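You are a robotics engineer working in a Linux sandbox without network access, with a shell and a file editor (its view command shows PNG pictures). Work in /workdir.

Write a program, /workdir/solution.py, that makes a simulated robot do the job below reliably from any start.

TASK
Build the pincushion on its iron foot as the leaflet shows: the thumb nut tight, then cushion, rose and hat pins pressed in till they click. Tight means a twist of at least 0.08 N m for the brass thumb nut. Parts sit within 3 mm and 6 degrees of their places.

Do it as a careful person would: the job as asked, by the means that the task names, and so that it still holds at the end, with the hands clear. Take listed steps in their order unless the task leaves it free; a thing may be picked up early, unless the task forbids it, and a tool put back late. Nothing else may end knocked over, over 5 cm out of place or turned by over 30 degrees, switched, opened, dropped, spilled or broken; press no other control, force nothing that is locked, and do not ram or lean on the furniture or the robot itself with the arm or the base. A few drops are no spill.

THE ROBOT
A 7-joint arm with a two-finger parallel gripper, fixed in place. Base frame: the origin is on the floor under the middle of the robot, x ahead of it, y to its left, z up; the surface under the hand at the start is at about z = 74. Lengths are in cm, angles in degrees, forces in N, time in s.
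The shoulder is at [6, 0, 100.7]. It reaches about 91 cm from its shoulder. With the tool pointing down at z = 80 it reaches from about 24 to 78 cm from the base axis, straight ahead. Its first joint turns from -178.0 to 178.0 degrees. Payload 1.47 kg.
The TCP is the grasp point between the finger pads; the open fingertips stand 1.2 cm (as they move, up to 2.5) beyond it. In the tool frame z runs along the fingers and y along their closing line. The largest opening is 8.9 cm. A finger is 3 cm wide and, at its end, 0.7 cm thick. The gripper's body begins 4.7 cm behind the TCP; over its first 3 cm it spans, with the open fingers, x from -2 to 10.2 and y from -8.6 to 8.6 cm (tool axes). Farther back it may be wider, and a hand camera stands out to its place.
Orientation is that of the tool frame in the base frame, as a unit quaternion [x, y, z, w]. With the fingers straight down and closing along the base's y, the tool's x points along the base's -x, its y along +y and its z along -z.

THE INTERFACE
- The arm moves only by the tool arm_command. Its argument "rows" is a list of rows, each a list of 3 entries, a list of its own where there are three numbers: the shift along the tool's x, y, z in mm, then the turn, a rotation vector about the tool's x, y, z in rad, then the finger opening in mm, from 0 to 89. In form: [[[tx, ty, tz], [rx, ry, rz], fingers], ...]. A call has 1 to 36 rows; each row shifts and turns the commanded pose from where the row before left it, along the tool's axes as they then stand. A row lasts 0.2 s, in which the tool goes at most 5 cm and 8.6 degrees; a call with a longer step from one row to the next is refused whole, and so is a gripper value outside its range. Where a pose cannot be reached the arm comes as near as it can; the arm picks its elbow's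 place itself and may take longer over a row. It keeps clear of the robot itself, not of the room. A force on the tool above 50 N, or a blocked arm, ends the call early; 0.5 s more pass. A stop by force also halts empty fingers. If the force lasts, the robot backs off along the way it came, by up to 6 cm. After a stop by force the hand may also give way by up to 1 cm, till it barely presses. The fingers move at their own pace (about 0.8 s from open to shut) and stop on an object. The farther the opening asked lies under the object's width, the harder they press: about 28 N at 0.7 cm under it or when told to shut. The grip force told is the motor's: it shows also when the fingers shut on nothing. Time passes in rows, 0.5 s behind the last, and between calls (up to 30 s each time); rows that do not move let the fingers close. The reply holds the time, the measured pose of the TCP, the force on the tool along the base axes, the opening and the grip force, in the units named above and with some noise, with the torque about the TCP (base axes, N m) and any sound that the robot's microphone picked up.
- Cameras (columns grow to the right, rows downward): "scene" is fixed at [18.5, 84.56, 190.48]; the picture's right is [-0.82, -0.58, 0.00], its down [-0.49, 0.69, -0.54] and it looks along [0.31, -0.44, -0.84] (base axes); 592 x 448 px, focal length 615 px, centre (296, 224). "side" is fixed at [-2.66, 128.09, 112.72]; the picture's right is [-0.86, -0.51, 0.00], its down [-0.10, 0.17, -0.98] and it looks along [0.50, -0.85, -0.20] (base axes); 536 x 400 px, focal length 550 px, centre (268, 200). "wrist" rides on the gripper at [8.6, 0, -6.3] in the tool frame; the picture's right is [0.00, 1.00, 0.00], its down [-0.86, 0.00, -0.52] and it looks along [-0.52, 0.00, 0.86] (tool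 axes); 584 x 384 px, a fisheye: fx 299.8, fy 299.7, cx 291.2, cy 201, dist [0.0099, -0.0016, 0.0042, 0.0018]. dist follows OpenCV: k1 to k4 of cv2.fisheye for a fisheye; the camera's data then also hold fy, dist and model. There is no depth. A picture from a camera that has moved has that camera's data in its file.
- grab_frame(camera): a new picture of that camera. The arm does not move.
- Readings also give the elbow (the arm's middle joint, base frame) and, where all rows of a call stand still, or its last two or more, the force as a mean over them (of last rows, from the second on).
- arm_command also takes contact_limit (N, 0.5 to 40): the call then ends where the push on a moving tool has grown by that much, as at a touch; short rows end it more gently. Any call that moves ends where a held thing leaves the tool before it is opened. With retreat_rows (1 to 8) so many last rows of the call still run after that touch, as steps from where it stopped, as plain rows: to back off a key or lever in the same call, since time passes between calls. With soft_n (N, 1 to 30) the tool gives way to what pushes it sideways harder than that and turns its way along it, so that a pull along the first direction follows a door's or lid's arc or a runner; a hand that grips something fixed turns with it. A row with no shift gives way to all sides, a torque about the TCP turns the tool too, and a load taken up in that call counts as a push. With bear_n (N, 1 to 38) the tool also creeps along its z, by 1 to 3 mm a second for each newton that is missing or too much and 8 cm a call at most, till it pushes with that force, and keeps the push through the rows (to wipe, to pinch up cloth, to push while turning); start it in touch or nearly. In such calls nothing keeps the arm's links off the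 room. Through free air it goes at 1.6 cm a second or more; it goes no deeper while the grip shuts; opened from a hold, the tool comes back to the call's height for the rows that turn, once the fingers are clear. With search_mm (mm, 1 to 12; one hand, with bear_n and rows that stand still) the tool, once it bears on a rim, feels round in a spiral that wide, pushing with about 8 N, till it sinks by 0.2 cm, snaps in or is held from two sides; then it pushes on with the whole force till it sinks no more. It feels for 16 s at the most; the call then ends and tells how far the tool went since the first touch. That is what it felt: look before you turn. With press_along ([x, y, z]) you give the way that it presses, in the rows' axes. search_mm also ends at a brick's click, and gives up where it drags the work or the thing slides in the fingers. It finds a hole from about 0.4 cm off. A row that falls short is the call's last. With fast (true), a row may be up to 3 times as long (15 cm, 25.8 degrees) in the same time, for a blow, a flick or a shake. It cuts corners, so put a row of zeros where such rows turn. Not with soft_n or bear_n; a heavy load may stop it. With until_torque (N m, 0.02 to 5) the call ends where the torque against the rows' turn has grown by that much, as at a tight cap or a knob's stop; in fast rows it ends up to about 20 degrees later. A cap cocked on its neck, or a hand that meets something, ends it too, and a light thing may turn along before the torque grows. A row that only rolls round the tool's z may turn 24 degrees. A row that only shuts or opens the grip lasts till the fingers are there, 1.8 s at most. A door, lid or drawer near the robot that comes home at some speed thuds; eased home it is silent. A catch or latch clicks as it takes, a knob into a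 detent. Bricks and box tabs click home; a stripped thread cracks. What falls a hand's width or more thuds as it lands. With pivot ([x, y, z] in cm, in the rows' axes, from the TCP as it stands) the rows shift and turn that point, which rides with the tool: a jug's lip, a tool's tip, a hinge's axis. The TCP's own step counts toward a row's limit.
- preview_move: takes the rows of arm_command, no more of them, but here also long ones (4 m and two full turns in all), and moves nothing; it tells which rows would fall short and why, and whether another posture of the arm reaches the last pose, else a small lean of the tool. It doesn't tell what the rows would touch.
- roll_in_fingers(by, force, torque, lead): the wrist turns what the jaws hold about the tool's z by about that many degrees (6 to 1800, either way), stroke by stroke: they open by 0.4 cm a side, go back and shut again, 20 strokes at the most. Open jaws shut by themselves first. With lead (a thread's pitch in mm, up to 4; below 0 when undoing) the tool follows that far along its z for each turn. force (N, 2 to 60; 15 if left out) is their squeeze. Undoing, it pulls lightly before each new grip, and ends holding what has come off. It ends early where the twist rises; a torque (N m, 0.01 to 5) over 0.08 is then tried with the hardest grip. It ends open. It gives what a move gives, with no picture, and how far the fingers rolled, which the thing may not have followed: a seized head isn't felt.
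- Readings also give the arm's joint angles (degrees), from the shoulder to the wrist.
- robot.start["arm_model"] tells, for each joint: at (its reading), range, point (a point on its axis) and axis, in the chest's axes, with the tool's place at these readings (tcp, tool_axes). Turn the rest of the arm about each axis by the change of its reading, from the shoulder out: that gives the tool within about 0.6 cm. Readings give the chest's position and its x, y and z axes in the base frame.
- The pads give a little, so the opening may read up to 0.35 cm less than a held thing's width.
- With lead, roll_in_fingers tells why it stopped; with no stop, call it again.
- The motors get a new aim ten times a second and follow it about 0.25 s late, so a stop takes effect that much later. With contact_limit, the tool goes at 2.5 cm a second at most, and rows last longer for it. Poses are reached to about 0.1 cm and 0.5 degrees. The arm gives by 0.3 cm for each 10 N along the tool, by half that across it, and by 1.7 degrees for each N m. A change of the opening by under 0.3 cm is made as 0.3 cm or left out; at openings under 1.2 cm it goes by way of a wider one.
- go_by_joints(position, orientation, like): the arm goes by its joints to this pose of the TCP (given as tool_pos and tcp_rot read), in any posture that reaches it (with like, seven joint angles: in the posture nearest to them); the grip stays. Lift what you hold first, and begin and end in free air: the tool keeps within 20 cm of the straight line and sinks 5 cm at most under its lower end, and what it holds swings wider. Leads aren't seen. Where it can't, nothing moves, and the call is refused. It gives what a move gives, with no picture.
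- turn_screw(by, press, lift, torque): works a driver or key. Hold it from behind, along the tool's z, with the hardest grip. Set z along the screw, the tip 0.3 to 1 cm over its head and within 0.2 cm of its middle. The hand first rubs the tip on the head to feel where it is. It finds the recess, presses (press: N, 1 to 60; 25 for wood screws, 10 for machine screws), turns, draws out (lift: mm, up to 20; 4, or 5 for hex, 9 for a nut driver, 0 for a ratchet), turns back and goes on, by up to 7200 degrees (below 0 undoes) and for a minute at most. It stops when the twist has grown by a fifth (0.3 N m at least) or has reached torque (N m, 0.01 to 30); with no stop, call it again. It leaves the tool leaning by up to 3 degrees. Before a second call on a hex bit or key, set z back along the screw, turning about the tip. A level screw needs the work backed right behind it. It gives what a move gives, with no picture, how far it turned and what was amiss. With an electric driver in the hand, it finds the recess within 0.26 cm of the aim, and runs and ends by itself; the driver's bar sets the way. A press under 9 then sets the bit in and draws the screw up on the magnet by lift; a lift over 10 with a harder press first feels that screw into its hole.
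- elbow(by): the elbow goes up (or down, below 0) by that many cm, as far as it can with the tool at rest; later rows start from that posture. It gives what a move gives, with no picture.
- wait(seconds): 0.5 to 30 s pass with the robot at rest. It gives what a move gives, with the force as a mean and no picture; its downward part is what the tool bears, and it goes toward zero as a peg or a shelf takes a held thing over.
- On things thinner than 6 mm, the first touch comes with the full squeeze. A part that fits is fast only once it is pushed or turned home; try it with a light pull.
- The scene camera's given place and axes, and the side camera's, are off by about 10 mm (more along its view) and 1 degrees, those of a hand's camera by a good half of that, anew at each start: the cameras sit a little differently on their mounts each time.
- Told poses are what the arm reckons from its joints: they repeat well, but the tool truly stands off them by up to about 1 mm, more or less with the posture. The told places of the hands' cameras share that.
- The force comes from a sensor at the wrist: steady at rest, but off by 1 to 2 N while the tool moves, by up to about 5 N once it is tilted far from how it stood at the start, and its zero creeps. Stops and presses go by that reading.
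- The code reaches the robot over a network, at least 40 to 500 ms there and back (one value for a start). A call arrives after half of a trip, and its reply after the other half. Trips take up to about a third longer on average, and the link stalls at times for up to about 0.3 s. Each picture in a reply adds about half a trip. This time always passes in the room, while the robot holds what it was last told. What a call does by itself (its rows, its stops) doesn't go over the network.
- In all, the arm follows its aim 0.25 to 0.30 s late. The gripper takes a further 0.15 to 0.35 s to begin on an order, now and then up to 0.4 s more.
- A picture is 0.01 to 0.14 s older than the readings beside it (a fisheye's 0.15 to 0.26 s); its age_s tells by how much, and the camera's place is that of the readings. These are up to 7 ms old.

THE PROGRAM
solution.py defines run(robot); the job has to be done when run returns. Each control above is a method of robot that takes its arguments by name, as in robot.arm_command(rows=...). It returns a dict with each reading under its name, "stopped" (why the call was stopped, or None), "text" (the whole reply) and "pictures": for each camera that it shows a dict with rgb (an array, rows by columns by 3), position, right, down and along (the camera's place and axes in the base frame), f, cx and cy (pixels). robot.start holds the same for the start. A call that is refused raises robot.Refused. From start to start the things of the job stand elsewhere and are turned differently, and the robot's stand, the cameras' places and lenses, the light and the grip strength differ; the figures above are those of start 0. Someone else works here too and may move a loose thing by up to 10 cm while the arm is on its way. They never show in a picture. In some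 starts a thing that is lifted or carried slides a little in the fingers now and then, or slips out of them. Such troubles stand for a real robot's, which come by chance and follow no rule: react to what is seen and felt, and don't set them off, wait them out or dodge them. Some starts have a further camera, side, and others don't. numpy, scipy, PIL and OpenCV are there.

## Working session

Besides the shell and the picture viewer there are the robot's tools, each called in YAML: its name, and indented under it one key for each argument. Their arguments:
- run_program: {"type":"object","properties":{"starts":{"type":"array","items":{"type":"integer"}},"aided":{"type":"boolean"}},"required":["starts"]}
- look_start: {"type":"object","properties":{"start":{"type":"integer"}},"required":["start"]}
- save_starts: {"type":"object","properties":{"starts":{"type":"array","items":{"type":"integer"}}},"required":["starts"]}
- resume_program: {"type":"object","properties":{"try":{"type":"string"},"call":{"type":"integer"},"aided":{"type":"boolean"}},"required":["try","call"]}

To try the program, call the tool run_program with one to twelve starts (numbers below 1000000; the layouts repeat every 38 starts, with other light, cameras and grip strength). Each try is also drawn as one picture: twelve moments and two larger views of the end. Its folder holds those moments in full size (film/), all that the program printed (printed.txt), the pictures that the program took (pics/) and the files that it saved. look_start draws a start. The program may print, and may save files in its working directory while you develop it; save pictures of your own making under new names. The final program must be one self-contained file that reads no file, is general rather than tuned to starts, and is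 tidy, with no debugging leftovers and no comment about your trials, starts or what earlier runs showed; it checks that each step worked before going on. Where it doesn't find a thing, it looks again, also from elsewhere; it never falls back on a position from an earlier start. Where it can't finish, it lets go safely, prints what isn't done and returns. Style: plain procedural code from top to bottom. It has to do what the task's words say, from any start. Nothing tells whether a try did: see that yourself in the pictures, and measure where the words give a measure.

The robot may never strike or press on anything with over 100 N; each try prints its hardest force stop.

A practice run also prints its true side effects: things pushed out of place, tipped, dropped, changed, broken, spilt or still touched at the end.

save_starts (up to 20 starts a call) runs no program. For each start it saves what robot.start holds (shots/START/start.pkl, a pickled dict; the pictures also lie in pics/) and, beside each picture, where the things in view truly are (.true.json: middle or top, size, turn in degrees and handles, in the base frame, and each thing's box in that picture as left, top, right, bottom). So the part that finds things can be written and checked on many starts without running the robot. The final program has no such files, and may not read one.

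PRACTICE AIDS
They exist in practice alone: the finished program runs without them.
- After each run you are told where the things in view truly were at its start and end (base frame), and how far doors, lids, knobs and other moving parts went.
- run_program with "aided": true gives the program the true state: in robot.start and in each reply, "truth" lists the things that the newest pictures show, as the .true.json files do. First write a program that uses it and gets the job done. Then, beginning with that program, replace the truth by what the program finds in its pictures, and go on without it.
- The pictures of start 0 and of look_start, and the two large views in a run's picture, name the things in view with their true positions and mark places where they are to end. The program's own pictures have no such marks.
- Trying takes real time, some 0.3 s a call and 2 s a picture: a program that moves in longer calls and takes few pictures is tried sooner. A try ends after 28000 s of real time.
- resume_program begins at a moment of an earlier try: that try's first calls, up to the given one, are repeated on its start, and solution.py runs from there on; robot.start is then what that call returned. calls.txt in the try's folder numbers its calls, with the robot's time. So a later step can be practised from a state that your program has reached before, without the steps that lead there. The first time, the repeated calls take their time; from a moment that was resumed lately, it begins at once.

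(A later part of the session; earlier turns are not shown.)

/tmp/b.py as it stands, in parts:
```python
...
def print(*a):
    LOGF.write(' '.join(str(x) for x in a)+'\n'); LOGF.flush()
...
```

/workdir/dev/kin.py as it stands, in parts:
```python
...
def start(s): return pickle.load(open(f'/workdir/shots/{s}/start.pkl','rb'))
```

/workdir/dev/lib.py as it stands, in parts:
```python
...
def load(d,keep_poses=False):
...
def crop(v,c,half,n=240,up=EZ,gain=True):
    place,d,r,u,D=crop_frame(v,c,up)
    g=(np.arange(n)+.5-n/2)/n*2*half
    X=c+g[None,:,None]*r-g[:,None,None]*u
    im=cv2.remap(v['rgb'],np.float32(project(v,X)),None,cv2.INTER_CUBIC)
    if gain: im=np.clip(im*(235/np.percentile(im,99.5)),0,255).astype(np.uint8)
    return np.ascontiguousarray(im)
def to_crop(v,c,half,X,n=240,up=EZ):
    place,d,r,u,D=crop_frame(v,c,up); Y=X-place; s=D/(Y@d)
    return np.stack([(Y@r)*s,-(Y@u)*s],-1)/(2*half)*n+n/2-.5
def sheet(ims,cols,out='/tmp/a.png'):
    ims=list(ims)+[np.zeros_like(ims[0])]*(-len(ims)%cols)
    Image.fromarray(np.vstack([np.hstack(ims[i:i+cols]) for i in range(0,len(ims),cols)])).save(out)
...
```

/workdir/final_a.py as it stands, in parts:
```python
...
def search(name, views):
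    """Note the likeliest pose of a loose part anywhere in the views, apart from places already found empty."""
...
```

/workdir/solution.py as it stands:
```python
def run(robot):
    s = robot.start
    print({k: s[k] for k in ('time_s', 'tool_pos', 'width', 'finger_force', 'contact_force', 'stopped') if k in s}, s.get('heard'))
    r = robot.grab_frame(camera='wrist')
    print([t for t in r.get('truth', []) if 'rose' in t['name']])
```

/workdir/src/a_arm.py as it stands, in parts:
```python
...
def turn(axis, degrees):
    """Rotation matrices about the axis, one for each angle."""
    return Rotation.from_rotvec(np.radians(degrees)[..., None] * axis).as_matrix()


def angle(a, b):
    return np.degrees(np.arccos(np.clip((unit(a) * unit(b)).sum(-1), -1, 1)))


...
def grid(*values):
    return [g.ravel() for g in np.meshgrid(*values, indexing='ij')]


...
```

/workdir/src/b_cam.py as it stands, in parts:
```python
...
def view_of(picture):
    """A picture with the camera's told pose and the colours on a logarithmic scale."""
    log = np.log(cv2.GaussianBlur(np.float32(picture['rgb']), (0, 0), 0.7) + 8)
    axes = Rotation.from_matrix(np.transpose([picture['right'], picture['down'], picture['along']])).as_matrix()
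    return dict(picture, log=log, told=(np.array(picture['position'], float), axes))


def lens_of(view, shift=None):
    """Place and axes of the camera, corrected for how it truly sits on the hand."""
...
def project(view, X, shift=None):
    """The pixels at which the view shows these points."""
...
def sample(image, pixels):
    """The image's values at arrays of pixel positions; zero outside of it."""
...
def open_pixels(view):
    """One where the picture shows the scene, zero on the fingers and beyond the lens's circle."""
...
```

resume_program:
  try: "022_start110"
  call: 364
  aided: true

```text
start 110: the program ran to its end; ended at 939 s after 1 calls; force stops 0; side effects: pc rose is still touched; picture: runs/023_start110/film.png
truly, at the start (base frame, cm): lace bobbin middle [64.6, 39.2, 77.3], turned 92.0 degrees; pearl collar middle [55.0, 44.0, 75.7], turned 136.0 degrees; green ribbon bobbin middle [70.6, 30.4, 76.6], turned -57.0 degrees; tart tin middle [65.5, 6.0, 75.7], turned -90.0 degrees; brass thumb nut middle [67.4, -0.7, 76.1], turned -40.0 degrees; velvet cushion middle [45.9, 7.2, 76.7], turned 179.0 degrees; ivory paper rose middle [42.5, 14.3, 75.0], turned -40.0 degrees; pearl hat pin middle [54.0, -1.5, 78.4], turned -90.0 degrees; pearl hat pin middle [54.0, -6.3, 78.4], turned -90.0 degrees; iron foot middle [59.5, 18.0, 81.7], turned -90.0 degrees; lilac project board middle [59.5, 18.0, 75.3], turned -90.0 degrees
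truly, at the end (base frame, cm): lace bobbin middle [59.5, 17.9, 80.3], turned 78.0 degrees; pearl collar middle [59.6, 18.0, 83.1], turned 111.0 degrees; green ribbon bobbin middle [59.6, 18.0, 85.2], turned -75.0 degrees; tart tin middle [59.6, 18.0, 87.3], turned -56.0 degrees; brass thumb nut middle [59.5, 18.0, 88.1], turned -25.0 degrees; velvet cushion middle [59.6, 18.0, 88.9], turned -91.0 degrees; ivory paper rose middle [60.4, 17.8, 91.8], turned -141.0 degrees; pearl hat pin middle [54.0, -1.5, 78.4], turned -90.0 degrees; pearl hat pin middle [54.0, -6.3, 78.4], turned -90.0 degrees; iron foot middle [59.5, 18.0, 81.7], turned -90.0 degrees; lilac project board middle [59.5, 18.0, 75.3], turned -90.0 degrees; pincushion leaflet middle [85.5, 15.3, 87.3], turned -91.0 degrees
{'time_s': 938.7, 'tool_pos': [58.74, 17.47, 94.12], 'width': 2.2, 'finger_force': 0.8, 'contact_force': [-0.7, 0.4, 0.1], 'stopped': "stopped in row 21: the force on the tool changed by as much as was asked; the commanded pose now lies on the row's line, as far along as the tool got"} None
[{'name': 'ivory paper rose', 'centre': [60.4, 17.8, 91.8], 'size': [3.0, 3.3, 2.2], 'yaw': -141.0, 'tilt': 34, 'foot_top_z': [89.6, 94.0]}]
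```

```bash
cd /workdir && cp final_a.py solution.py && python3 - <<'EOF'
import glob,re,pickle,numpy as np
np.set_printoptions(precision=1,suppress=True)
for f in sorted(glob.glob('runs/0[12]*/dbg.txt')):
    L=open(f).read().split('\n'); 
    try: rod=pickle.load(open(f.replace('dbg.txt','log.pkl'),'rb'))['S']['rod']
    except Exception: continue
    for i,l in enumerate(L):
        if 'left the tool' in l:
            try:
                p=np.array(eval(re.search(r'(\[[-\d., ]+\]) F',l)[1]))
                c=[x for x in L[:i] if '< close_on' in x][-1]; p0=np.array(re.search(r' p \[(.*?)\]',c)[1].split(),float)
            except Exception: print(f,l[:150]); continue
            n=[x for x in L[:i] if '> do_step' in x][-1].split(' ',5)[-1]
            nx=[re.search(r'true (\[.*?\]) tilt (\d+)',x) for x in L[i:] if '< find' in x][:1]
            print(f[5:-8],n,'from pick',np.linalg.norm((p-p0)[:2]).round(1),'to rod',np.linalg.norm((p-rod)[:2]).round(1),'z',p[2],'landed',(np.array(eval(nx[0][1]))-rod*[1,1,0],nx[0][2]) if nx and nx[0] else '')
print('rose widths')
W=[]
for f in sorted(glob.glob('runs/01[6-9]*/dbg.txt')+glob.glob('runs/02*/dbg.txt')):
    on=False; w=[]; tl=[]
    for l in open(f):
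        if '> do_step' in l: on='rose' in l
        if on and re.search('< (poke|close_on|see_grip)',l): w.append(float(re.search(r' w ([\d.]+)',l)[1]))
        if on and '< see_grip' in l:
            g=re.search(r'grip \(\[(.*?)\]',l)[1].split(); m=re.search(r'tilt ([\d.]+) err.*tilt (\d+)',l); tl.append(f"x{g[0]} z{g[2]} {m[1]}/{m[2]}" if m else '')
    if w: W.append((min(w),max(w),f[5:-8],tl[-2:]))
for w in sorted(W): print(*w)
EOF
```

```text
017_start0 lace bobbin from pick 0.1 to rod 14.5 z 82.32 landed (array([ 2.1, 14.4, 77.3]), '0')
017_start0 thumb nut from pick 0.0 to rod 22.8 z 81.11 landed (array([ 13.5, -18.2,  75.1]), '7')
018_start34 thumb nut from pick 16.7 to rod 3.5 z 92.28 landed (array([-0.9, -8.3, 76.1]), '180')
runs/018_start34/dbg.txt         travel False t475 dt2.7 [59.5  17.91 92.81] q [19 20  0 98  0 62  4] dq [ 14   3 -21  -2  10   1  -7] e [ 1.34 -3.2  -0.53] stopped in row 10:
018_start34 rose from pick 1.1 to rod 14.3 z 78.92 landed (array([  4.9, -17.6,  76.1]), '151')
019_start1 hat pin 1 from pick 23.5 to rod 1.5 z 99.06 landed (array([ -5.6, -19.5,  78.4]), '0')
runs/019_start1/dbg.txt         travel False t1055 dt3.6 [59.66 25.04 98.63] q [25 24  0 83  0 74 -5] dq [-13  -4  13   5  -4  -1   4] e [-0.61 -3.38  0.43] stopped in row 15
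019_start10 pearl collar from pick 0.7 to rod 9.1 z 90.17 landed (array([ 8. , -6.2, 75.7]), '0')
runs/019_start10/dbg.txt         travel False t204 dt1.8 [64.38 18.08 92.75] q [17 29  0 84  0 67  2] dq [ -2  14  -8 -18   6   5  23] e [ 6.89 -5.77 -2.58] stopped in row 4: 
019_start27 rose from pick 6.0 to rod 8.8 z 94.78 landed (array([-9.3, -0. , 76.1]), '151')
runs/019_start27/dbg.txt         travel False t1073 dt3.2 [59.82 17.61 95.9 ] q [  3  42   3  63  29 102  50] dq [  4 -30   4  43 -11 -27 -21] e [-9.22  0.22 -1.12] stopped in
019_start34 thumb nut from pick 1.0 to rod 19.2 z 90.16 landed (array([  7.9, -18.5,  76.1]), '0')
runs/019_start34/dbg.txt         travel False t492 dt1.6 [59.52 17.89 92.8 ] q [18 20  0 98  0 62  3] dq [  0  13 -24 -12  14   2 -12] e [  7.52 -17.77  -2.64] stopped in row 
020_start12 lace bobbin from pick 19.4 to rod 6.7 z 93.4 landed (array([ 4.2, 13.5, 77.3]), '0')
runs/020_start12/dbg.txt         travel False t127 dt2.8 [59.14 12.96 95.7 ] q [ 14   8   0 112   0  50  -2] dq [-3  9 10 -8 -6 -1  4] e [ 2.36  6.31 -2.3 ] stopped in row 9: 
020_start12 thumb nut from pick 17.2 to rod 2.1 z 92.59 landed (array([ -0.3, -45.3,  75.3]), '90')
runs/020_start12/dbg.txt         travel False t751 dt3.1 [59.36 13.01 92.81] q [ 14  17   0 102   0  61  -1] dq [-13   1  12   0  -5   0   4] e [ 0.48 -2.12 -0.22] stopped in 
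020_start12 cushion from pick 2.5 to rod 14.7 z 90.51 landed (array([-14.9, -13.7,  75.9]), '1')
runs/020_start12/dbg.txt         travel False t1190 dt1.9 [60.27 13.23 93.9 ] q [ 14  55   0  38  -1 117  -1] dq [-12 -54   2  87   1 -55   2] e [-12.13  -9.82  -3.39] stopped
021_start23 green bobbin from pick 11.6 to rod 5.6 z 91.3 landed (array([-2.2,  7. , 76.6]), '180')
runs/021_start23/dbg.txt         travel False t293 dt2.1 [59.44 27.92 93.54] q [28 27  0 85  0 67 -2] dq [ 12   3  -9  -1   5  -2 -11] e [-1.81  5.34 -2.24] stopped in row 7: 
021_start23 thumb nut from pick 16.9 to rod 7.8 z 92.47 landed (array([ 4.7, -7.7, 76.1]), '0')
runs/021_start23/dbg.txt         travel False t590 dt4.9 [59.47 27.93 93.63] q [28 27  0 85  0 67 -2] dq [-4  7 -6 -9  6  6 50] e [ 4.33 -6.44 -1.16] stopped in row 21: the he
021_start23 cushion from pick 9.2 to rod 15.0 z 89.74 landed (array([  4.3, -19.2,  77. ]), '0')
runs/021_start23/dbg.txt         travel False t988 dt2.0 [59.45 27.93 94.25] q [28 27  0 85  0 68 -2] dq [-17  -2   3  11  -1  -9   5] e [  3.37 -14.68  -4.51] stopped in row 
021_start30 lace bobbin from pick 0.1 to rod 10.9 z 85.55 landed (array([ 2. , 10. , 77.3]), '0')
runs/021_start30/dbg.txt         travel False t110 dt0.7 [59.49 13.09 95.83] q [14 16  0 98  0 66 -1] dq [  7  15   3  -5  -2 -11   6] e [  1.53  10.81 -10.28] stopped in row 
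021_start30 lace bobbin from pick 0.1 to rod 10.4 z 82.35 landed (array([ 1.9, 10. , 77.3]), '0')
021_start37 hat pin 2 from pick 18.2 to rod 2.0 z 98.03 landed (array([-15.3, -14.1,  74.5]), '83')
runs/021_start37/dbg.txt         travel False t1014 dt2.5 [59.41  6.01 98.14] q [ 6 12  0 99  0 69  6] dq [-19   1  21   0  -5   0   4] e [ 0.02  0.   -0.11] stopped in row 10
rose widths
2.59 2.81 021_start73 ['x-0.05 z1.87 0.2/13', 'x-0.05 z1.93 0.3/25']
2.7 2.89 021_start26 ['x-0. z2.03 0.0/1', 'x-0. z2.08 0.1/13']
2.72 3.04 019_start27 ['x-1.03 z1.53 0.3/3', 'x-1.03 z1.55 0.1/3']
2.81 2.87 019_start31 ['x0. z1.88 0.2/1', 'x0.01 z1.9 0.3/1']
2.83 2.96 018_start34 ['x-0.77 z2.02 90.1/96', 'x-1.01 z1.7 70.0/69']
2.87 2.9 021_start14 ['x-0.13 z1.91 0.3/7', 'x-0.2 z1.97 0.3/7']
2.87 2.96 020_start13 ['x-0. z2.11 0.1/1', 'x-0.01 z2.17 0.5/1']
2.88 2.96 021_start24 ['x-0. z1.99 0.4/1', 'x-0. z2. 0.2/0']
2.88 2.97 018_start0 ['x0.04 z1.9 0.3/9', 'x0.05 z1.9 0.2/10']
2.89 2.96 021_start30 ['x-0.05 z1.84 0.5/4', 'x-0.07 z1.84 0.4/4']
2.9 3.01 019_start20 ['x-0.13 z1.78 0.1/0', 'x-0.14 z1.78 0.1/0']
2.91 3.01 018_start21 ['x-0.05 z1.83 0.3/2', 'x-0.03 z1.83 0.3/2']
2.91 3.01 019_start3 ['x-0.05 z1.79 0.4/1', 'x-0.05 z1.8 0.6/0']
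2.92 2.95 018_start9 ['x0.97 z2.04 0.4/2', 'x0.97 z2.05 0.1/1']
2.92 2.95 021_start17 ['x-0.06 z1.84 0.2/1', 'x-0.1 z1.85 0.1/1']
2.92 2.96 019_start11 ['x0. z1.87 0.1/0', 'x-0.01 z1.86 0.2/1']
2.92 2.97 018_start2 ['x-0.02 z1.86 0.6/1', 'x-0.06 z1.86 0.4/1']
2.92 2.99 020_start8 ['x-0.01 z1.92 0.2/1', 'x-0.16 z1.92 0.3/1']
2.92 3.0 019_start34 ['x0.62 z2.2 0.5/4', 'x0.54 z2.14 0.2/4']
2.92 3.0 021_start19 ['x-0.06 z1.78 0.4/1', 'x-0.08 z1.84 0.3/1']
2.94 3.04 021_start33 ['x0. z2.09 0.5/1', 'x0. z2.09 0.5/1']
2.96 3.0 018_start7 ['x0.03 z1.92 0.4/1', 'x0.04 z1.92 0.4/1']
2.96 3.03 019_start1 ['x-0.01 z1.86 0.4/1', 'x-0.01 z1.86 0.4/1']
2.96 3.03 019_start22 ['x0.01 z1.89 0.3/0', 'x0. z1.89 0.3/0']
2.96 3.04 020_start12 ['x-0. z1.77 0.3/1', 'x-0.07 z1.75 0.6/1']
2.96 3.04 021_start32 ['x-0. z1.97 0.1/1', 'x-0.02 z1.96 0.1/1']
2.96 3.04 021_start37 ['x-0. z1.8 0.2/1', 'x-0. z1.86 0.6/1']
2.97 3.04 018_start18 ['x0. z1.87 0.2/1', 'x0.01 z1.89 0.3/1']
2.99 3.09 018_start16 ['x0.39 z2.35 0.1/14', 'x0.37 z2.33 0.1/14']
3.0 3.04 021_start29 ['x0.46 z2.1 0.3/1', 'x0.49 z2.27 0.1/1']
3.03 3.12 019_start6 ['x0.05 z1.94 0.4/1', 'x0.07 z1.93 0.4/1']
3.03 3.12 020_start6 ['x0.01 z2.03 0.1/1', 'x0.02 z2.03 0.0/1']
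3.04 3.12 018_start4 ['x-0. z1.79 0.3/0', 'x0. z1.79 0.5/1']
3.04 3.12 018_start5 ['x1.01 z2.29 0.4/3', 'x1.08 z2.36 0.5/3']
3.14 3.2 019_start28 ['x0. z1.87 0.2/1', 'x-0.01 z1.86 0.4/1']
3.16 3.24 018_start36 ['x-0.05 z1.81 0.6/1', 'x-0.16 z1.71 0.6/1']
3.16 3.25 019_start15 ['x0.05 z1.93 0.3/1', 'x-0.07 z1.8 0.2/1']
3.2 3.26 021_start23 ['x-0.05 z2. 0.4/1', 'x-0.07 z2.03 0.1/1']
3.23 3.31 019_start10 ['x0.01 z1.89 0.6/1', 'x0.01 z1.89 0.2/1']
```

```bash
cd /workdir && cat > /tmp/f1.py <<'EOF'
exec(open('/workdir/dev/lib.py').read())
V=load('runs/021_start32')
print([t for t in V[0]['truth'] or [] if 'foot' in t['name'] or 'board' in t['name']], S['board'])
c=S['board']+1.5*EZ
rows=[]
for i,v in enumerate(V[:60]):
    place=lens_of(v)[0]; u=project(v,c)
    if 60<u[0]<520 and 50<u[1]<300: rows.append((i,np.linalg.norm(place-c),90-angle(place-c,EZ)))
print(np.array(rows).round())
pick=sorted(rows,key=lambda r:r[2]+r[1])[:4]+sorted(rows,key=lambda r:-r[2])[:2]
ims=[]
for i,_,_ in pick:
    v=V[i]; im=crop(v,c,8,440)
    def draw(P,col):
        for u in to_crop(v,c,8,P,440): cv2.circle(im,tuple(np.int32(np.round(u))),1,col,-1)
    t=np.linspace(-5,5,21)
    sq=np.array([(a,s*5,1.2) for a in t for s in(-1,1)]+[(s*5,a,1.2) for a in t for s in(-1,1)])
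    draw(S['board']+sq,(0,255,255))
    ring=turn(EZ,np.arange(0,360,10.))@EX
    draw(S['board']+3.4*ring+1.2*EZ,(255,255,0)); draw(S['board']+2.3*ring+3*EZ,(255,0,0))
    ims.append(im)
sheet(ims,3)
EOF
python3 /tmp/f1.py
```

```text
[{'name': 'iron foot', 'centre': [64.5, 28.0, 81.7], 'size': [8.4, 8.4, 13.2], 'yaw': -90.0, 'tilt': 0, 'foot_top_z': [75.1, 88.3]}, {'name': 'lilac project board', 'centre': [64.5, 28.0, 75.3], 'size': [56.0, 25.0, 2.6], 'yaw': -90.0, 'tilt': 0, 'foot_top_z': [74.0, 76.6]}] [64.54 27.97 75.09]
[[ 0. 32. 53.]
 [ 1. 31. 69.]
 [ 2. 32. 52.]
 [ 3. 38. 41.]
 [ 4. 37. 57.]
 [ 6. 42. 37.]
 [ 7. 27. 72.]
 [ 8. 35. 47.]
 [12. 20. 25.]
 [14. 28. 75.]
 [15. 25. 73.]
 [16. 16. 45.]
 [17. 17. 69.]
 [18. 16. 45.]
 [24. 26. 76.]
 [25. 24. 74.]
 [26. 18. 51.]
 [27. 20. 72.]
 [28. 18. 51.]
 [32. 27. 23.]
 [34. 25. 69.]
 [35. 22. 67.]
 [36. 20. 55.]
 [37. 21. 64.]
 [38. 20. 55.]
 [40. 25. 36.]
 [44. 24. 68.]
 [45. 21. 66.]
 [46. 22. 58.]
 [47. 23. 67.]
 [48. 22. 58.]
 [54. 24. 69.]
 [55. 22. 66.]
 [56. 24. 68.]
 [57. 24. 67.]
 [58. 23. 59.]
 [59. 23. 59.]]
```

View /tmp/a.png

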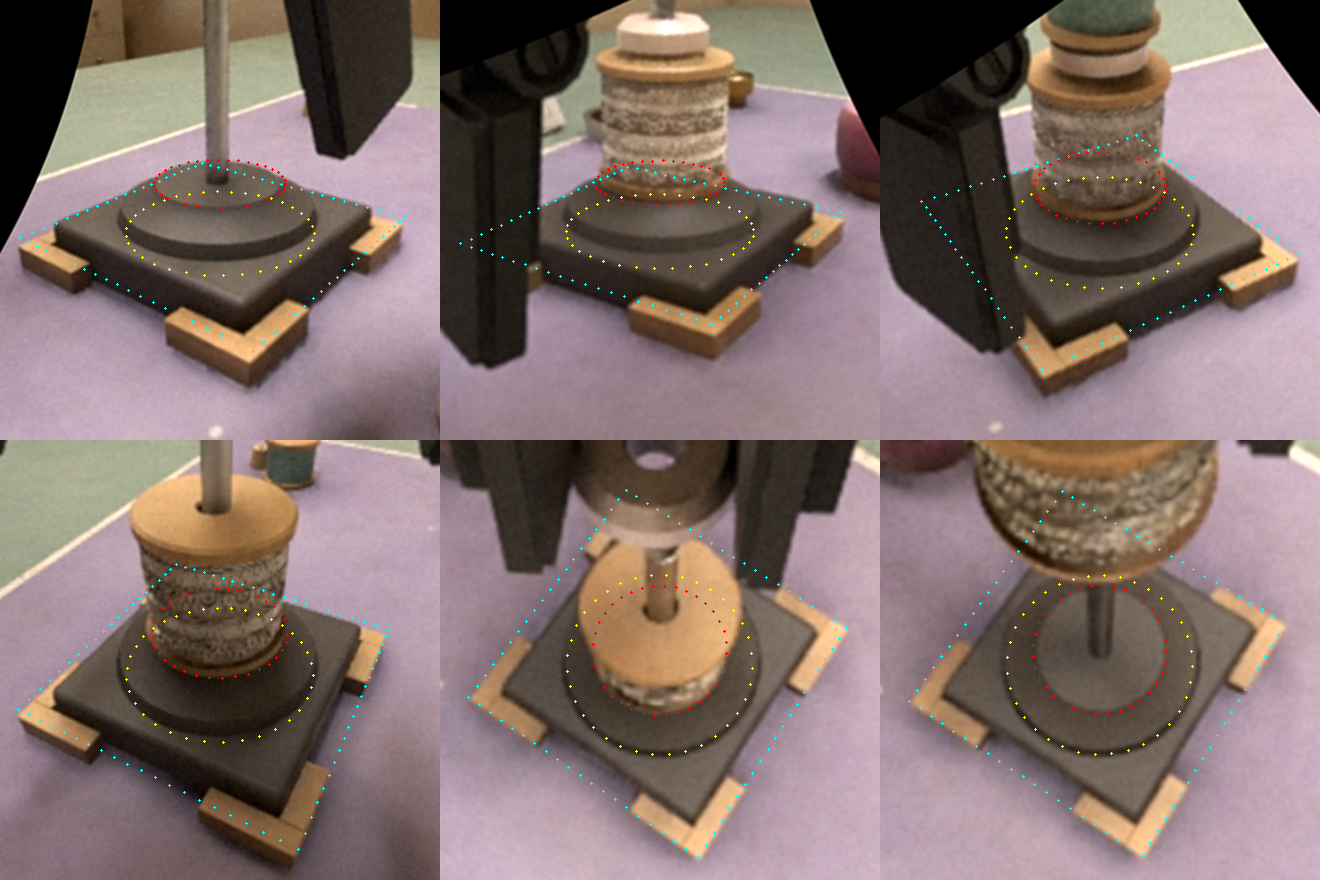

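```bash
cd /workdir && python3 - <<'EOF'
s=open('/tmp/f1.py').read()
s=s.replace("print(np.array(rows).round())","").replace("pick=sorted(rows,key=lambda r:r[2]+r[1])[:4]+sorted(rows,key=lambda r:-r[2])[:2]","pick=[(12,0,0),(17,0,0)]")
i=s.index("    t=np.linspace"); j=s.index("    ims.append")
s=s[:i]+'''    t=np.linspace(-4.2,4.2,21)
    sq=np.array([(a,s*4.2,1.6) for a in t for s in(-1,1)]+[(s*4.2,a,1.6) for a in t for s in(-1,1)])
    draw(S['board']+sq,(0,255,255))
    t=np.linspace(2.6,5.05,9)
    cl=np.array([(u*a,s*5.05,.8) for a in t for s in(-1,1) for u in(-1,1)]+[(s*5.05,u*a,.8) for a in t for s in(-1,1) for u in(-1,1)])
    draw(S['board']+cl,(0,0,255))
    ring=turn(EZ,np.arange(0,360,10.))@EX
    draw(S['board']+3.5*ring+2.1*EZ,(255,255,0)); draw(S['board']+2.3*ring+3*EZ,(255,0,0))
'''+s[j:]
s=s.replace('440','640').replace('sheet(ims,3)','sheet(ims,2)')
open('/tmp/f2.py','w').write(s)
EOF
python3 /tmp/f2.py >/dev/null
```

```text
(no output)
```

View /tmp/a.png

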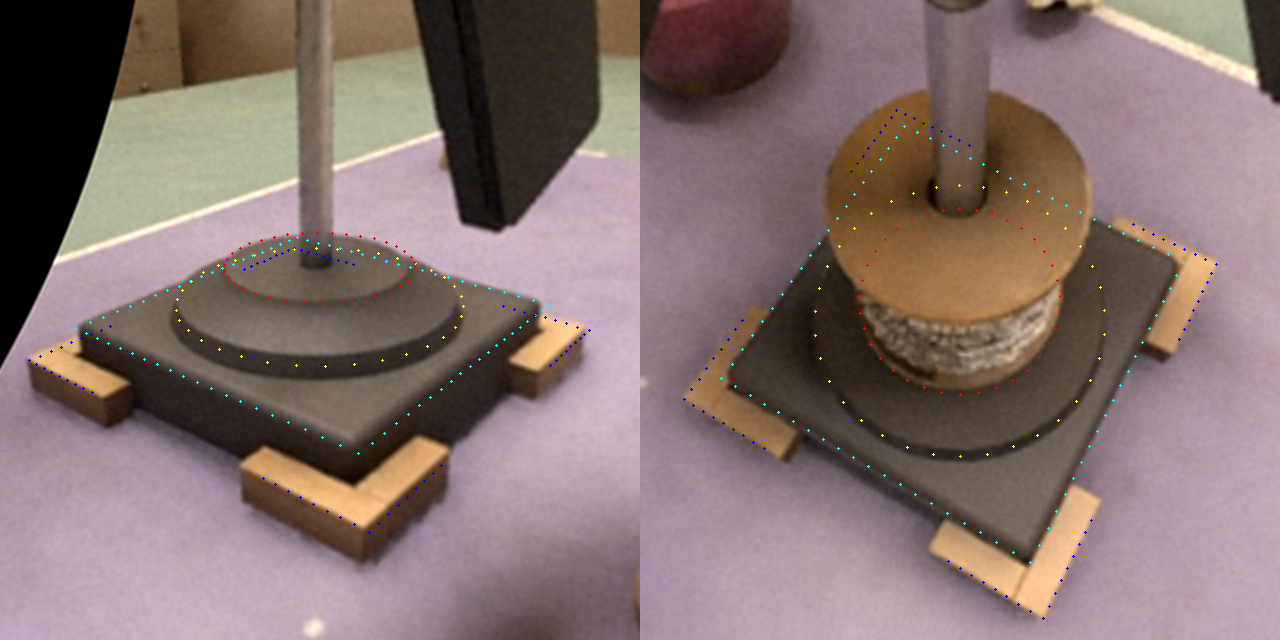

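```bash
cd /workdir && cat > /tmp/f3.py <<'EOF'
exec(open('/workdir/dev/lib.py').read())
ims=[]
for n in (32,23,29):
    V=load(f'runs/021_start{n}')
    st=pickle.load(open(f'shots/{n}/start.pkl','rb'))
    x,y=np.arange(110,0,-.25),np.arange(100,-90,-.5)
    X=np.stack(grid(x[::2],y,[74.]),-1).reshape(len(x[::2]),len(y),3)
    acc=np.zeros(X.shape[:2]+(3,)); w=np.zeros(X.shape[:2])
    views=V[:9]+[view_of(st['pictures']['scene'])]
    for v in views:
        px=project(v,X); m=sample(open_pixels(v),px)>.99
        m&=((X-lens_of(v)[0])@lens_of(v)[1][:,2])>0
        k=m/np.linalg.norm(X-lens_of(v)[0],axis=2)**(6 if 'dist' in v else 5.2)
        acc+=k[...,None]*sample(np.float32(v['rgb']),px); w+=k
    im=np.uint8(acc/np.maximum(w,1e-30)[...,None]); im=cv2.resize(im,None,fx=1.5,fy=1.5)
    f=lambda a,b:(int((100-b)*3),int((110-a)*3))
    b=S['board']; cv2.rectangle(im,f(b[0]-26,b[1]-46),f(b[0]+26,b[1]+46),(255,0,0),1)
    cv2.circle(im,f(0,0),78*3,(255,255,0),1); cv2.circle(im,f(0,0),24*3,(255,255,0),1)
    ims.append(im)
sheet(ims,2)
EOF
python3 /tmp/f3.py
```

```text
(no output)
```

View /tmp/a.png

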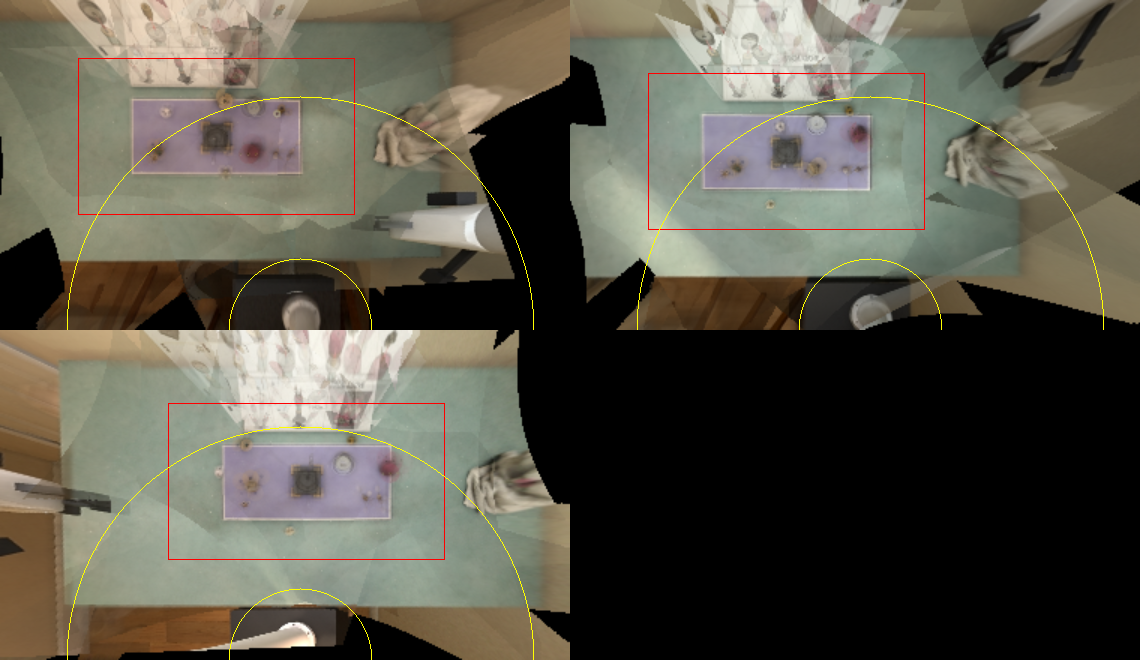

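```bash
cd /workdir && md5sum solution.py final_a.py && wc -l src/*.py && cat src/a_arm.py src/a_parts.py
```

```text
f155392d724be2aa706c949173ebefa1  solution.py
f155392d724be2aa706c949173ebefa1  final_a.py
  145 src/a_arm.py
   83 src/a_parts.py
  173 src/b_cam.py
  155 src/c_room.py
  244 src/d_fit.py
  123 src/d_locate.py
   67 src/e_survey.py
  165 src/f_grasp.py
  356 src/g_job.py
 1511 total
"""Build the pincushion on its iron foot.

The hand's camera finds the board, with the foot in its middle, and the loose parts, by matching their turned profiles to
pictures from several sides. Each part is then picked up, felt onto the rod or into its hole, made fast and looked at again.
Lengths are in cm, angles in degrees. A tool pose is a position p and a matrix R whose columns are the tool's axes.
"""
from contextlib import suppress

import cv2
import numpy as np
from scipy.spatial.transform import Rotation

EX, EY, EZ = np.eye(3)
DOWN = np.diag([-1.0, 1.0, -1.0])   # tool axes with the fingers straight down
TABLE = 74.0                        # height of the table top
BOARD = (12.5, 28.0, 1.1)           # half depth, half length and thickness of the project board
ROD = 13.2                          # height of the rod's tip over the board
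HOLDERS = ((-5.5, -19.5), (-5.5, -24.3), (-7.0, 21.0))   # the stubs on the board, from its middle
LEAFLET = (21.05, 26.5, 30.0)       # half width, height and lean of the leaflet
WIDE = 8.9                          # largest opening of the fingers

S = {}                              # all that is known of the robot and the scene


# ---------------------------------------------------------------- geometry

def unit(v):
    return v / (np.linalg.norm(v, axis=-1, keepdims=True) + 1e-12)


def turn(axis, degrees):
    """Rotation matrices about the axis, one for each angle."""
    return Rotation.from_rotvec(np.radians(degrees)[..., None] * axis).as_matrix()


def angle(a, b):
    return np.degrees(np.arccos(np.clip((unit(a) * unit(b)).sum(-1), -1, 1)))


def swing(a, b):
    """The smallest rotation that takes direction a to direction b."""
    return turn(unit(np.cross(a, b) + 1e-9 * across(a)), angle(a, b))


def across(a):
    """Some direction square to a."""
    return unit(np.cross(a, [0.0123, 0.9998, 0.0157]))


def grid(*values):
    return [g.ravel() for g in np.meshgrid(*values, indexing='ij')]


# ---------------------------------------------------------------- the arm

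def note(reply):
    """Keep a reply's readings, and count the clicks heard."""
    S['p'] = np.array(reply['tool_pos'], float)
    S['R'] = Rotation.from_quat(reply['tcp_rot']).as_matrix()
    S['q'] = np.array(reply['joint angles'], float)
    S['width'] = reply['width']
    S['clicks'] += 'snap' in str(reply.get('heard', ''))
    return reply


def forward(q):
    """Tool poses, and points and directions of the joint axes, for rows of joint angles."""
    arm = S['arm']
    R, t = np.tile(np.eye(3), (len(q), 1, 1)), np.tile(S['chest'], (len(q), 1))
    points, axes = [], []
    for j in range(7):
        point, axis = np.array(arm['point'][j]), unit(np.array(arm['axis'][j]))
        points.append(R @ point + t)
        axes.append(R @ axis)
        R = R @ turn(axis, q[:, j] - arm['at'][j])
        t = points[-1] - R @ point
    return R @ arm['tcp'] + t, R @ np.transpose(arm['tool_axes']), np.stack(points, 1), np.stack(axes, 1)


def inverse(p, R, margin=8):
    """Elbow-up joint angles for tool poses, and which of them are in reach by this margin with the forearm clear."""
    p, R = p.reshape(-1, 3), R.reshape(-1, 3, 3)
    low, high = np.transpose(S['arm']['range'])
    wrist = p - 24 * R[:, :, 2] - S['chest'] - S['arm']['point'][0]
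    q = np.tile([0.0, 15, 0, 85, 0, 70, 0], (len(p), 1))
    q[:, 0] = np.degrees(np.arctan2(wrist[:, 1], wrist[:, 0]))
    rest = np.swapaxes(forward(q)[1], 1, 2) @ R
    q[:, 6] = np.degrees(np.arctan2(rest[:, 1, 0] - rest[:, 0, 1], rest[:, 0, 0] + rest[:, 1, 1]))
    ease = np.array([1, 1, 0.3, 1, 1, 1, 1])[:, None]
    for _ in range(24):
        p1, R1, points, axes = forward(q)
        error = np.hstack([p - p1, 25 * Rotation.from_matrix(R @ np.swapaxes(R1, 1, 2)).as_rotvec()])
        J = np.concatenate([np.cross(axes, p1[:, None] - points), 25 * axes], 2)
        step = (J * ease) @ np.linalg.solve(np.swapaxes(J, 1, 2) @ (J * ease) + 2 * np.eye(6), error[..., None])
        step = np.degrees(step[..., 0])
        q += step / np.maximum(1, np.abs(step).max(1, keepdims=True) / 25)
        q[:, :6] = np.clip(q[:, :6], low[:6] + 5, high[:6] - 5)
    q[:, 6] = (q[:, 6] + 180) % 360 - 180
    forearm = points[:, 5, None] + np.array([0, 0.25, 0.5])[:, None] * (points[:, 3] - points[:, 5])[:, None]
    clear = (points[:, 5, 2] > TABLE + 10.5) & (to_things(forearm).min(1) > 8)
    room = np.min([2 * (q[:, 3] - 18), 155 - q[:, 3], q[:, 5] - 8, 176 - np.abs(q[:, 6])], 0)
    return q, (np.linalg.norm(error, axis=1) < 0.05) & (room > margin) & clear


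def strain(q):
    """The cost of postures: of a wrist that is turned far, and of an elbow or a wrist that is nearly straight."""
    straight = np.maximum([48, 36] - q[..., [3, 5]], 0)
    return 0.003 * np.abs(q[..., 6]) + 0.006 * np.abs(q[..., 4]) + (straight ** 2).sum(-1) / 500


def rows_through(poses, step):
    """Rows that lead from the present pose through the given ones."""
    rows, p, R = [], S['p'], S['R']
    for p1, R1 in poses:
        spin = Rotation.from_matrix(R.T @ R1).as_rotvec()
        n = int(np.ceil(max(np.linalg.norm(p1 - p) / step, np.degrees(np.linalg.norm(spin)) / 8.3) - 1e-6))
        for i in range(n):
            axes = R @ Rotation.from_rotvec(spin * i / n).as_matrix()
            rows.append([(10 * (p1 - p) @ axes / n).tolist(), (spin / n).tolist(), 10 * S['opening']])
        p, R = p1, R1
    return rows


def rest_rows(n):
    return [[[0, 0, 0], [0, 0, 0], 10 * S['opening']]] * n


def send(robot, rows, **options):
    """Run the rows; True if nothing stopped them."""
    for i in range(0, len(rows), 36):
        if note(robot.arm_command(rows=rows[i:i + 36], **options))['stopped']:
            return False
    return True


def move(robot, p, R=None, step=3.0, rest=0, **options):
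    """Go straight to a pose, by this step a row; True if nothing stopped the tool."""
    return send(robot, rows_through([(p, S['R'] if R is None else R)], step) + rest_rows(rest), **options)


def set_fingers(robot, opening):
    S['opening'] = float(np.clip(opening, 0, WIDE))
    send(robot, rest_rows(2))


# ---------------------------------------------------------------- the parts

# Colours of the materials under even light, as lightness, blueness and greenness: their means, then their spreads.
TONES = {
    'lilac': (0, 0.08, -0.105, 0.12, 0.06, 0.02),
    'table': (0.04, 0.02, 0.075, 0.12, 0.06, 0.02),
    'border': (0.25, -0.13, -0.03, 0.2, 0.07, 0.03),
    'paper': (0.25, -0.17, -0.03, 0.28, 0.08, 0.03),
    'black': (-1.35, 0.1, 0.02, 0.35, 0.1, 0.04),
    'any': (-0.3, -0.2, -0.04, 0.6, 0.3, 0.1),
    'wood': (-0.15, -0.52, -0.08, 0.28, 0.12, 0.03),
    'lace': (-0.2, -0.2, -0.04, 0.28, 0.1, 0.025),
    'ribbon': (-0.5, -0.02, 0.08, 0.22, 0.12, 0.04),
    'pearl': (0.2, -0.17, -0.08, 0.22, 0.06, 0.02),
    'tin': (-0.1, -0.12, -0.04, 0.38, 0.08, 0.02),
    'brass': (-0.45, -0.88, 0.01, 0.35, 0.2, 0.05),
    'velvet': (-0.4, -0.3, -0.37, 0.22, 0.09, 0.07),
    'petal': (0.05, -0.27, -0.02, 0.25, 0.09, 0.02),
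    'bud': (-0.4, -0.4, -0.01, 0.25, 0.11, 0.02),
    'stem': (-1.15, -0.05, 0.06, 0.35, 0.15, 0.05),
    'hole': (-1.2, -0.4, -0.05, 0.55, 0.3, 0.07),
}

# Each part as a turned profile: radius, height over its lower end, and the material up to the next point.
PROFILES = {
    'lace bobbin': [(0.41, 0, 'wood'), (2.28, 0.04, 'wood'), (2.3, 0.36, 'wood'), (2.1, 0.38, 'lace'), (2.1, 4.0, 'wood'),
                    (2.3, 4.02, 'wood'), (2.28, 4.34, 'wood'), (0.41, 4.38, 'hole')],
    'pearl collar': [(0.41, 0.03, 'pearl'), (1.21, 0, 'pearl'), (1.51, 0.3, 'pearl'), (1.51, 0.9, 'pearl'),
                     (1.21, 1.2, 'pearl'), (0.41, 1.17, 'hole')],
    'green bobbin': [(0.41, 0, 'wood'), (1.79, 0.05, 'wood'), (1.8, 0.33, 'wood'), (1.6, 0.35, 'ribbon'), (1.6, 2.63, 'wood'),
                     (1.8, 2.65, 'wood'), (1.79, 2.93, 'wood'), (0.41, 2.98, 'hole')],
    'tart tin': [(0.47, 0, 'tin'), (2.8, 0.05, 'tin'), (2.96, 1.2, 'tin'), (2.57, 1.17, 'tin'), (2.54, 0.33, 'tin'),
                 (0.47, 0.28, 'tin')],
    'thumb nut': [(0.38, 0, 'brass'), (0.78, 0.02, 'brass'), (0.78, 0.92, 'brass'), (1.19, 0.94, 'brass'),
                  (1.19, 2.02, 'brass'), (0.38, 2.06, 'hole')],
    'cushion': [(0.16, 2.3, 'hole'), (1.35, 2.3, 'hole'), (1.35, 0, 'wood'), (2.48, 0.03, 'wood'), (2.5, 0.65, 'velvet'),
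                (2.81, 1.2, 'velvet'), (2.93, 2.2, 'velvet'), (2.86, 3.1, 'velvet'), (2.64, 3.77, 'velvet'),
                (0.33, 3.79, 'any'), (0.16, 3.8, 'hole')],
    'rose': [(0, 0, 'stem'), (0.18, 0, 'stem'), (0.18, 0.8, 'stem'), (0.55, 0.87, 'petal stem'), (1.45, 0.98, 'petal bud'),
             (1.45, 1.18, 'petal bud'), (1.35, 1.62, 'petal bud'), (0.5, 1.78, 'bud'), (0.25, 2.1, 'bud'), (0, 2.2, 'bud')],
    'hat pin': [(0, 0, 'tin'), (0.14, 0.1, 'tin'), (0.14, 1.15, 'brass'), (0.3, 1.22, 'brass'), (0.3, 1.38, 'brass'),
                (0.14, 1.52, 'tin'), (0.14, 3.4, 'brass'), (0.42, 3.74, 'pearl'), (0.65, 4.3, 'pearl'), (0.7, 4.85, 'pearl'),
                (0.6, 5.4, 'pearl'), (0.33, 5.84, 'pearl'), (0, 6.02, 'pearl')],
}

# The leaflet's order.
STEPS = ('lace bobbin', 'pearl collar', 'green bobbin', 'tart tin', 'thumb nut', 'cushion', 'rose', 'hat pin 1', 'hat pin 2')
REVERSIBLE = ('lace bobbin', 'pearl collar', 'green bobbin')

# Width of each part between the pads, heights from its middle at which they may bear, and how far round its rim they do.
GRIPS = {'lace bobbin': (4.45, [2.0], 0), 'pearl collar': (2.9, [0.15], 0), 'green bobbin': (3.52, [1.33], 0),
         'tart tin': (5.82, [0.5, 0.0], 0), 'thumb nut': (2.45, [0.5, 0.1], 0.1), 'cushion': (5.78, [0.3], 0),
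         'rose': (3.0, [0.2], 0.45), 'hat pin': (1.35, [1.85], 0)}

# Heights over the board: the rim that a part goes over or into, and its lower end when it is let go and when it is home.
SEATS = {'lace bobbin': (ROD, 3.0, 3.0), 'pearl collar': (ROD, 7.4, 7.4), 'green bobbin': (ROD, 8.6, 8.6),
         'tart tin': (ROD, 11.6, 11.6), 'thumb nut': (ROD, 12.7, 11.97), 'cushion': (14.03, 11.98, 11.9),
         'rose': (15.7, 15.3, 14.8), 'hat pin': (15.7, 14.47, 14.47)}
EYELET = 2.05                       # distance of the pins' holes from the cushion's middle
PITCH = 0.125                       # pitch of the rod's thread
SKEW = 3.0                          # how far the cushion may be turned off its place
TWIST = 0.15                        # the thumb nut's tightening torque in N m


def kind_of(name):
    return name.rstrip(' 0123456789')


def width_of(name):
    return GRIPS[kind_of(name)][0]


def profile_of(name):
    """Radii and heights from the part's middle."""
    profile = np.array([point[:2] for point in PROFILES[kind_of(name)]], float)
    return profile - [0, profile[:, 1].max() / 2]


def size_of(name):
    """Radius and half height."""
    return profile_of(name).max(0)
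```

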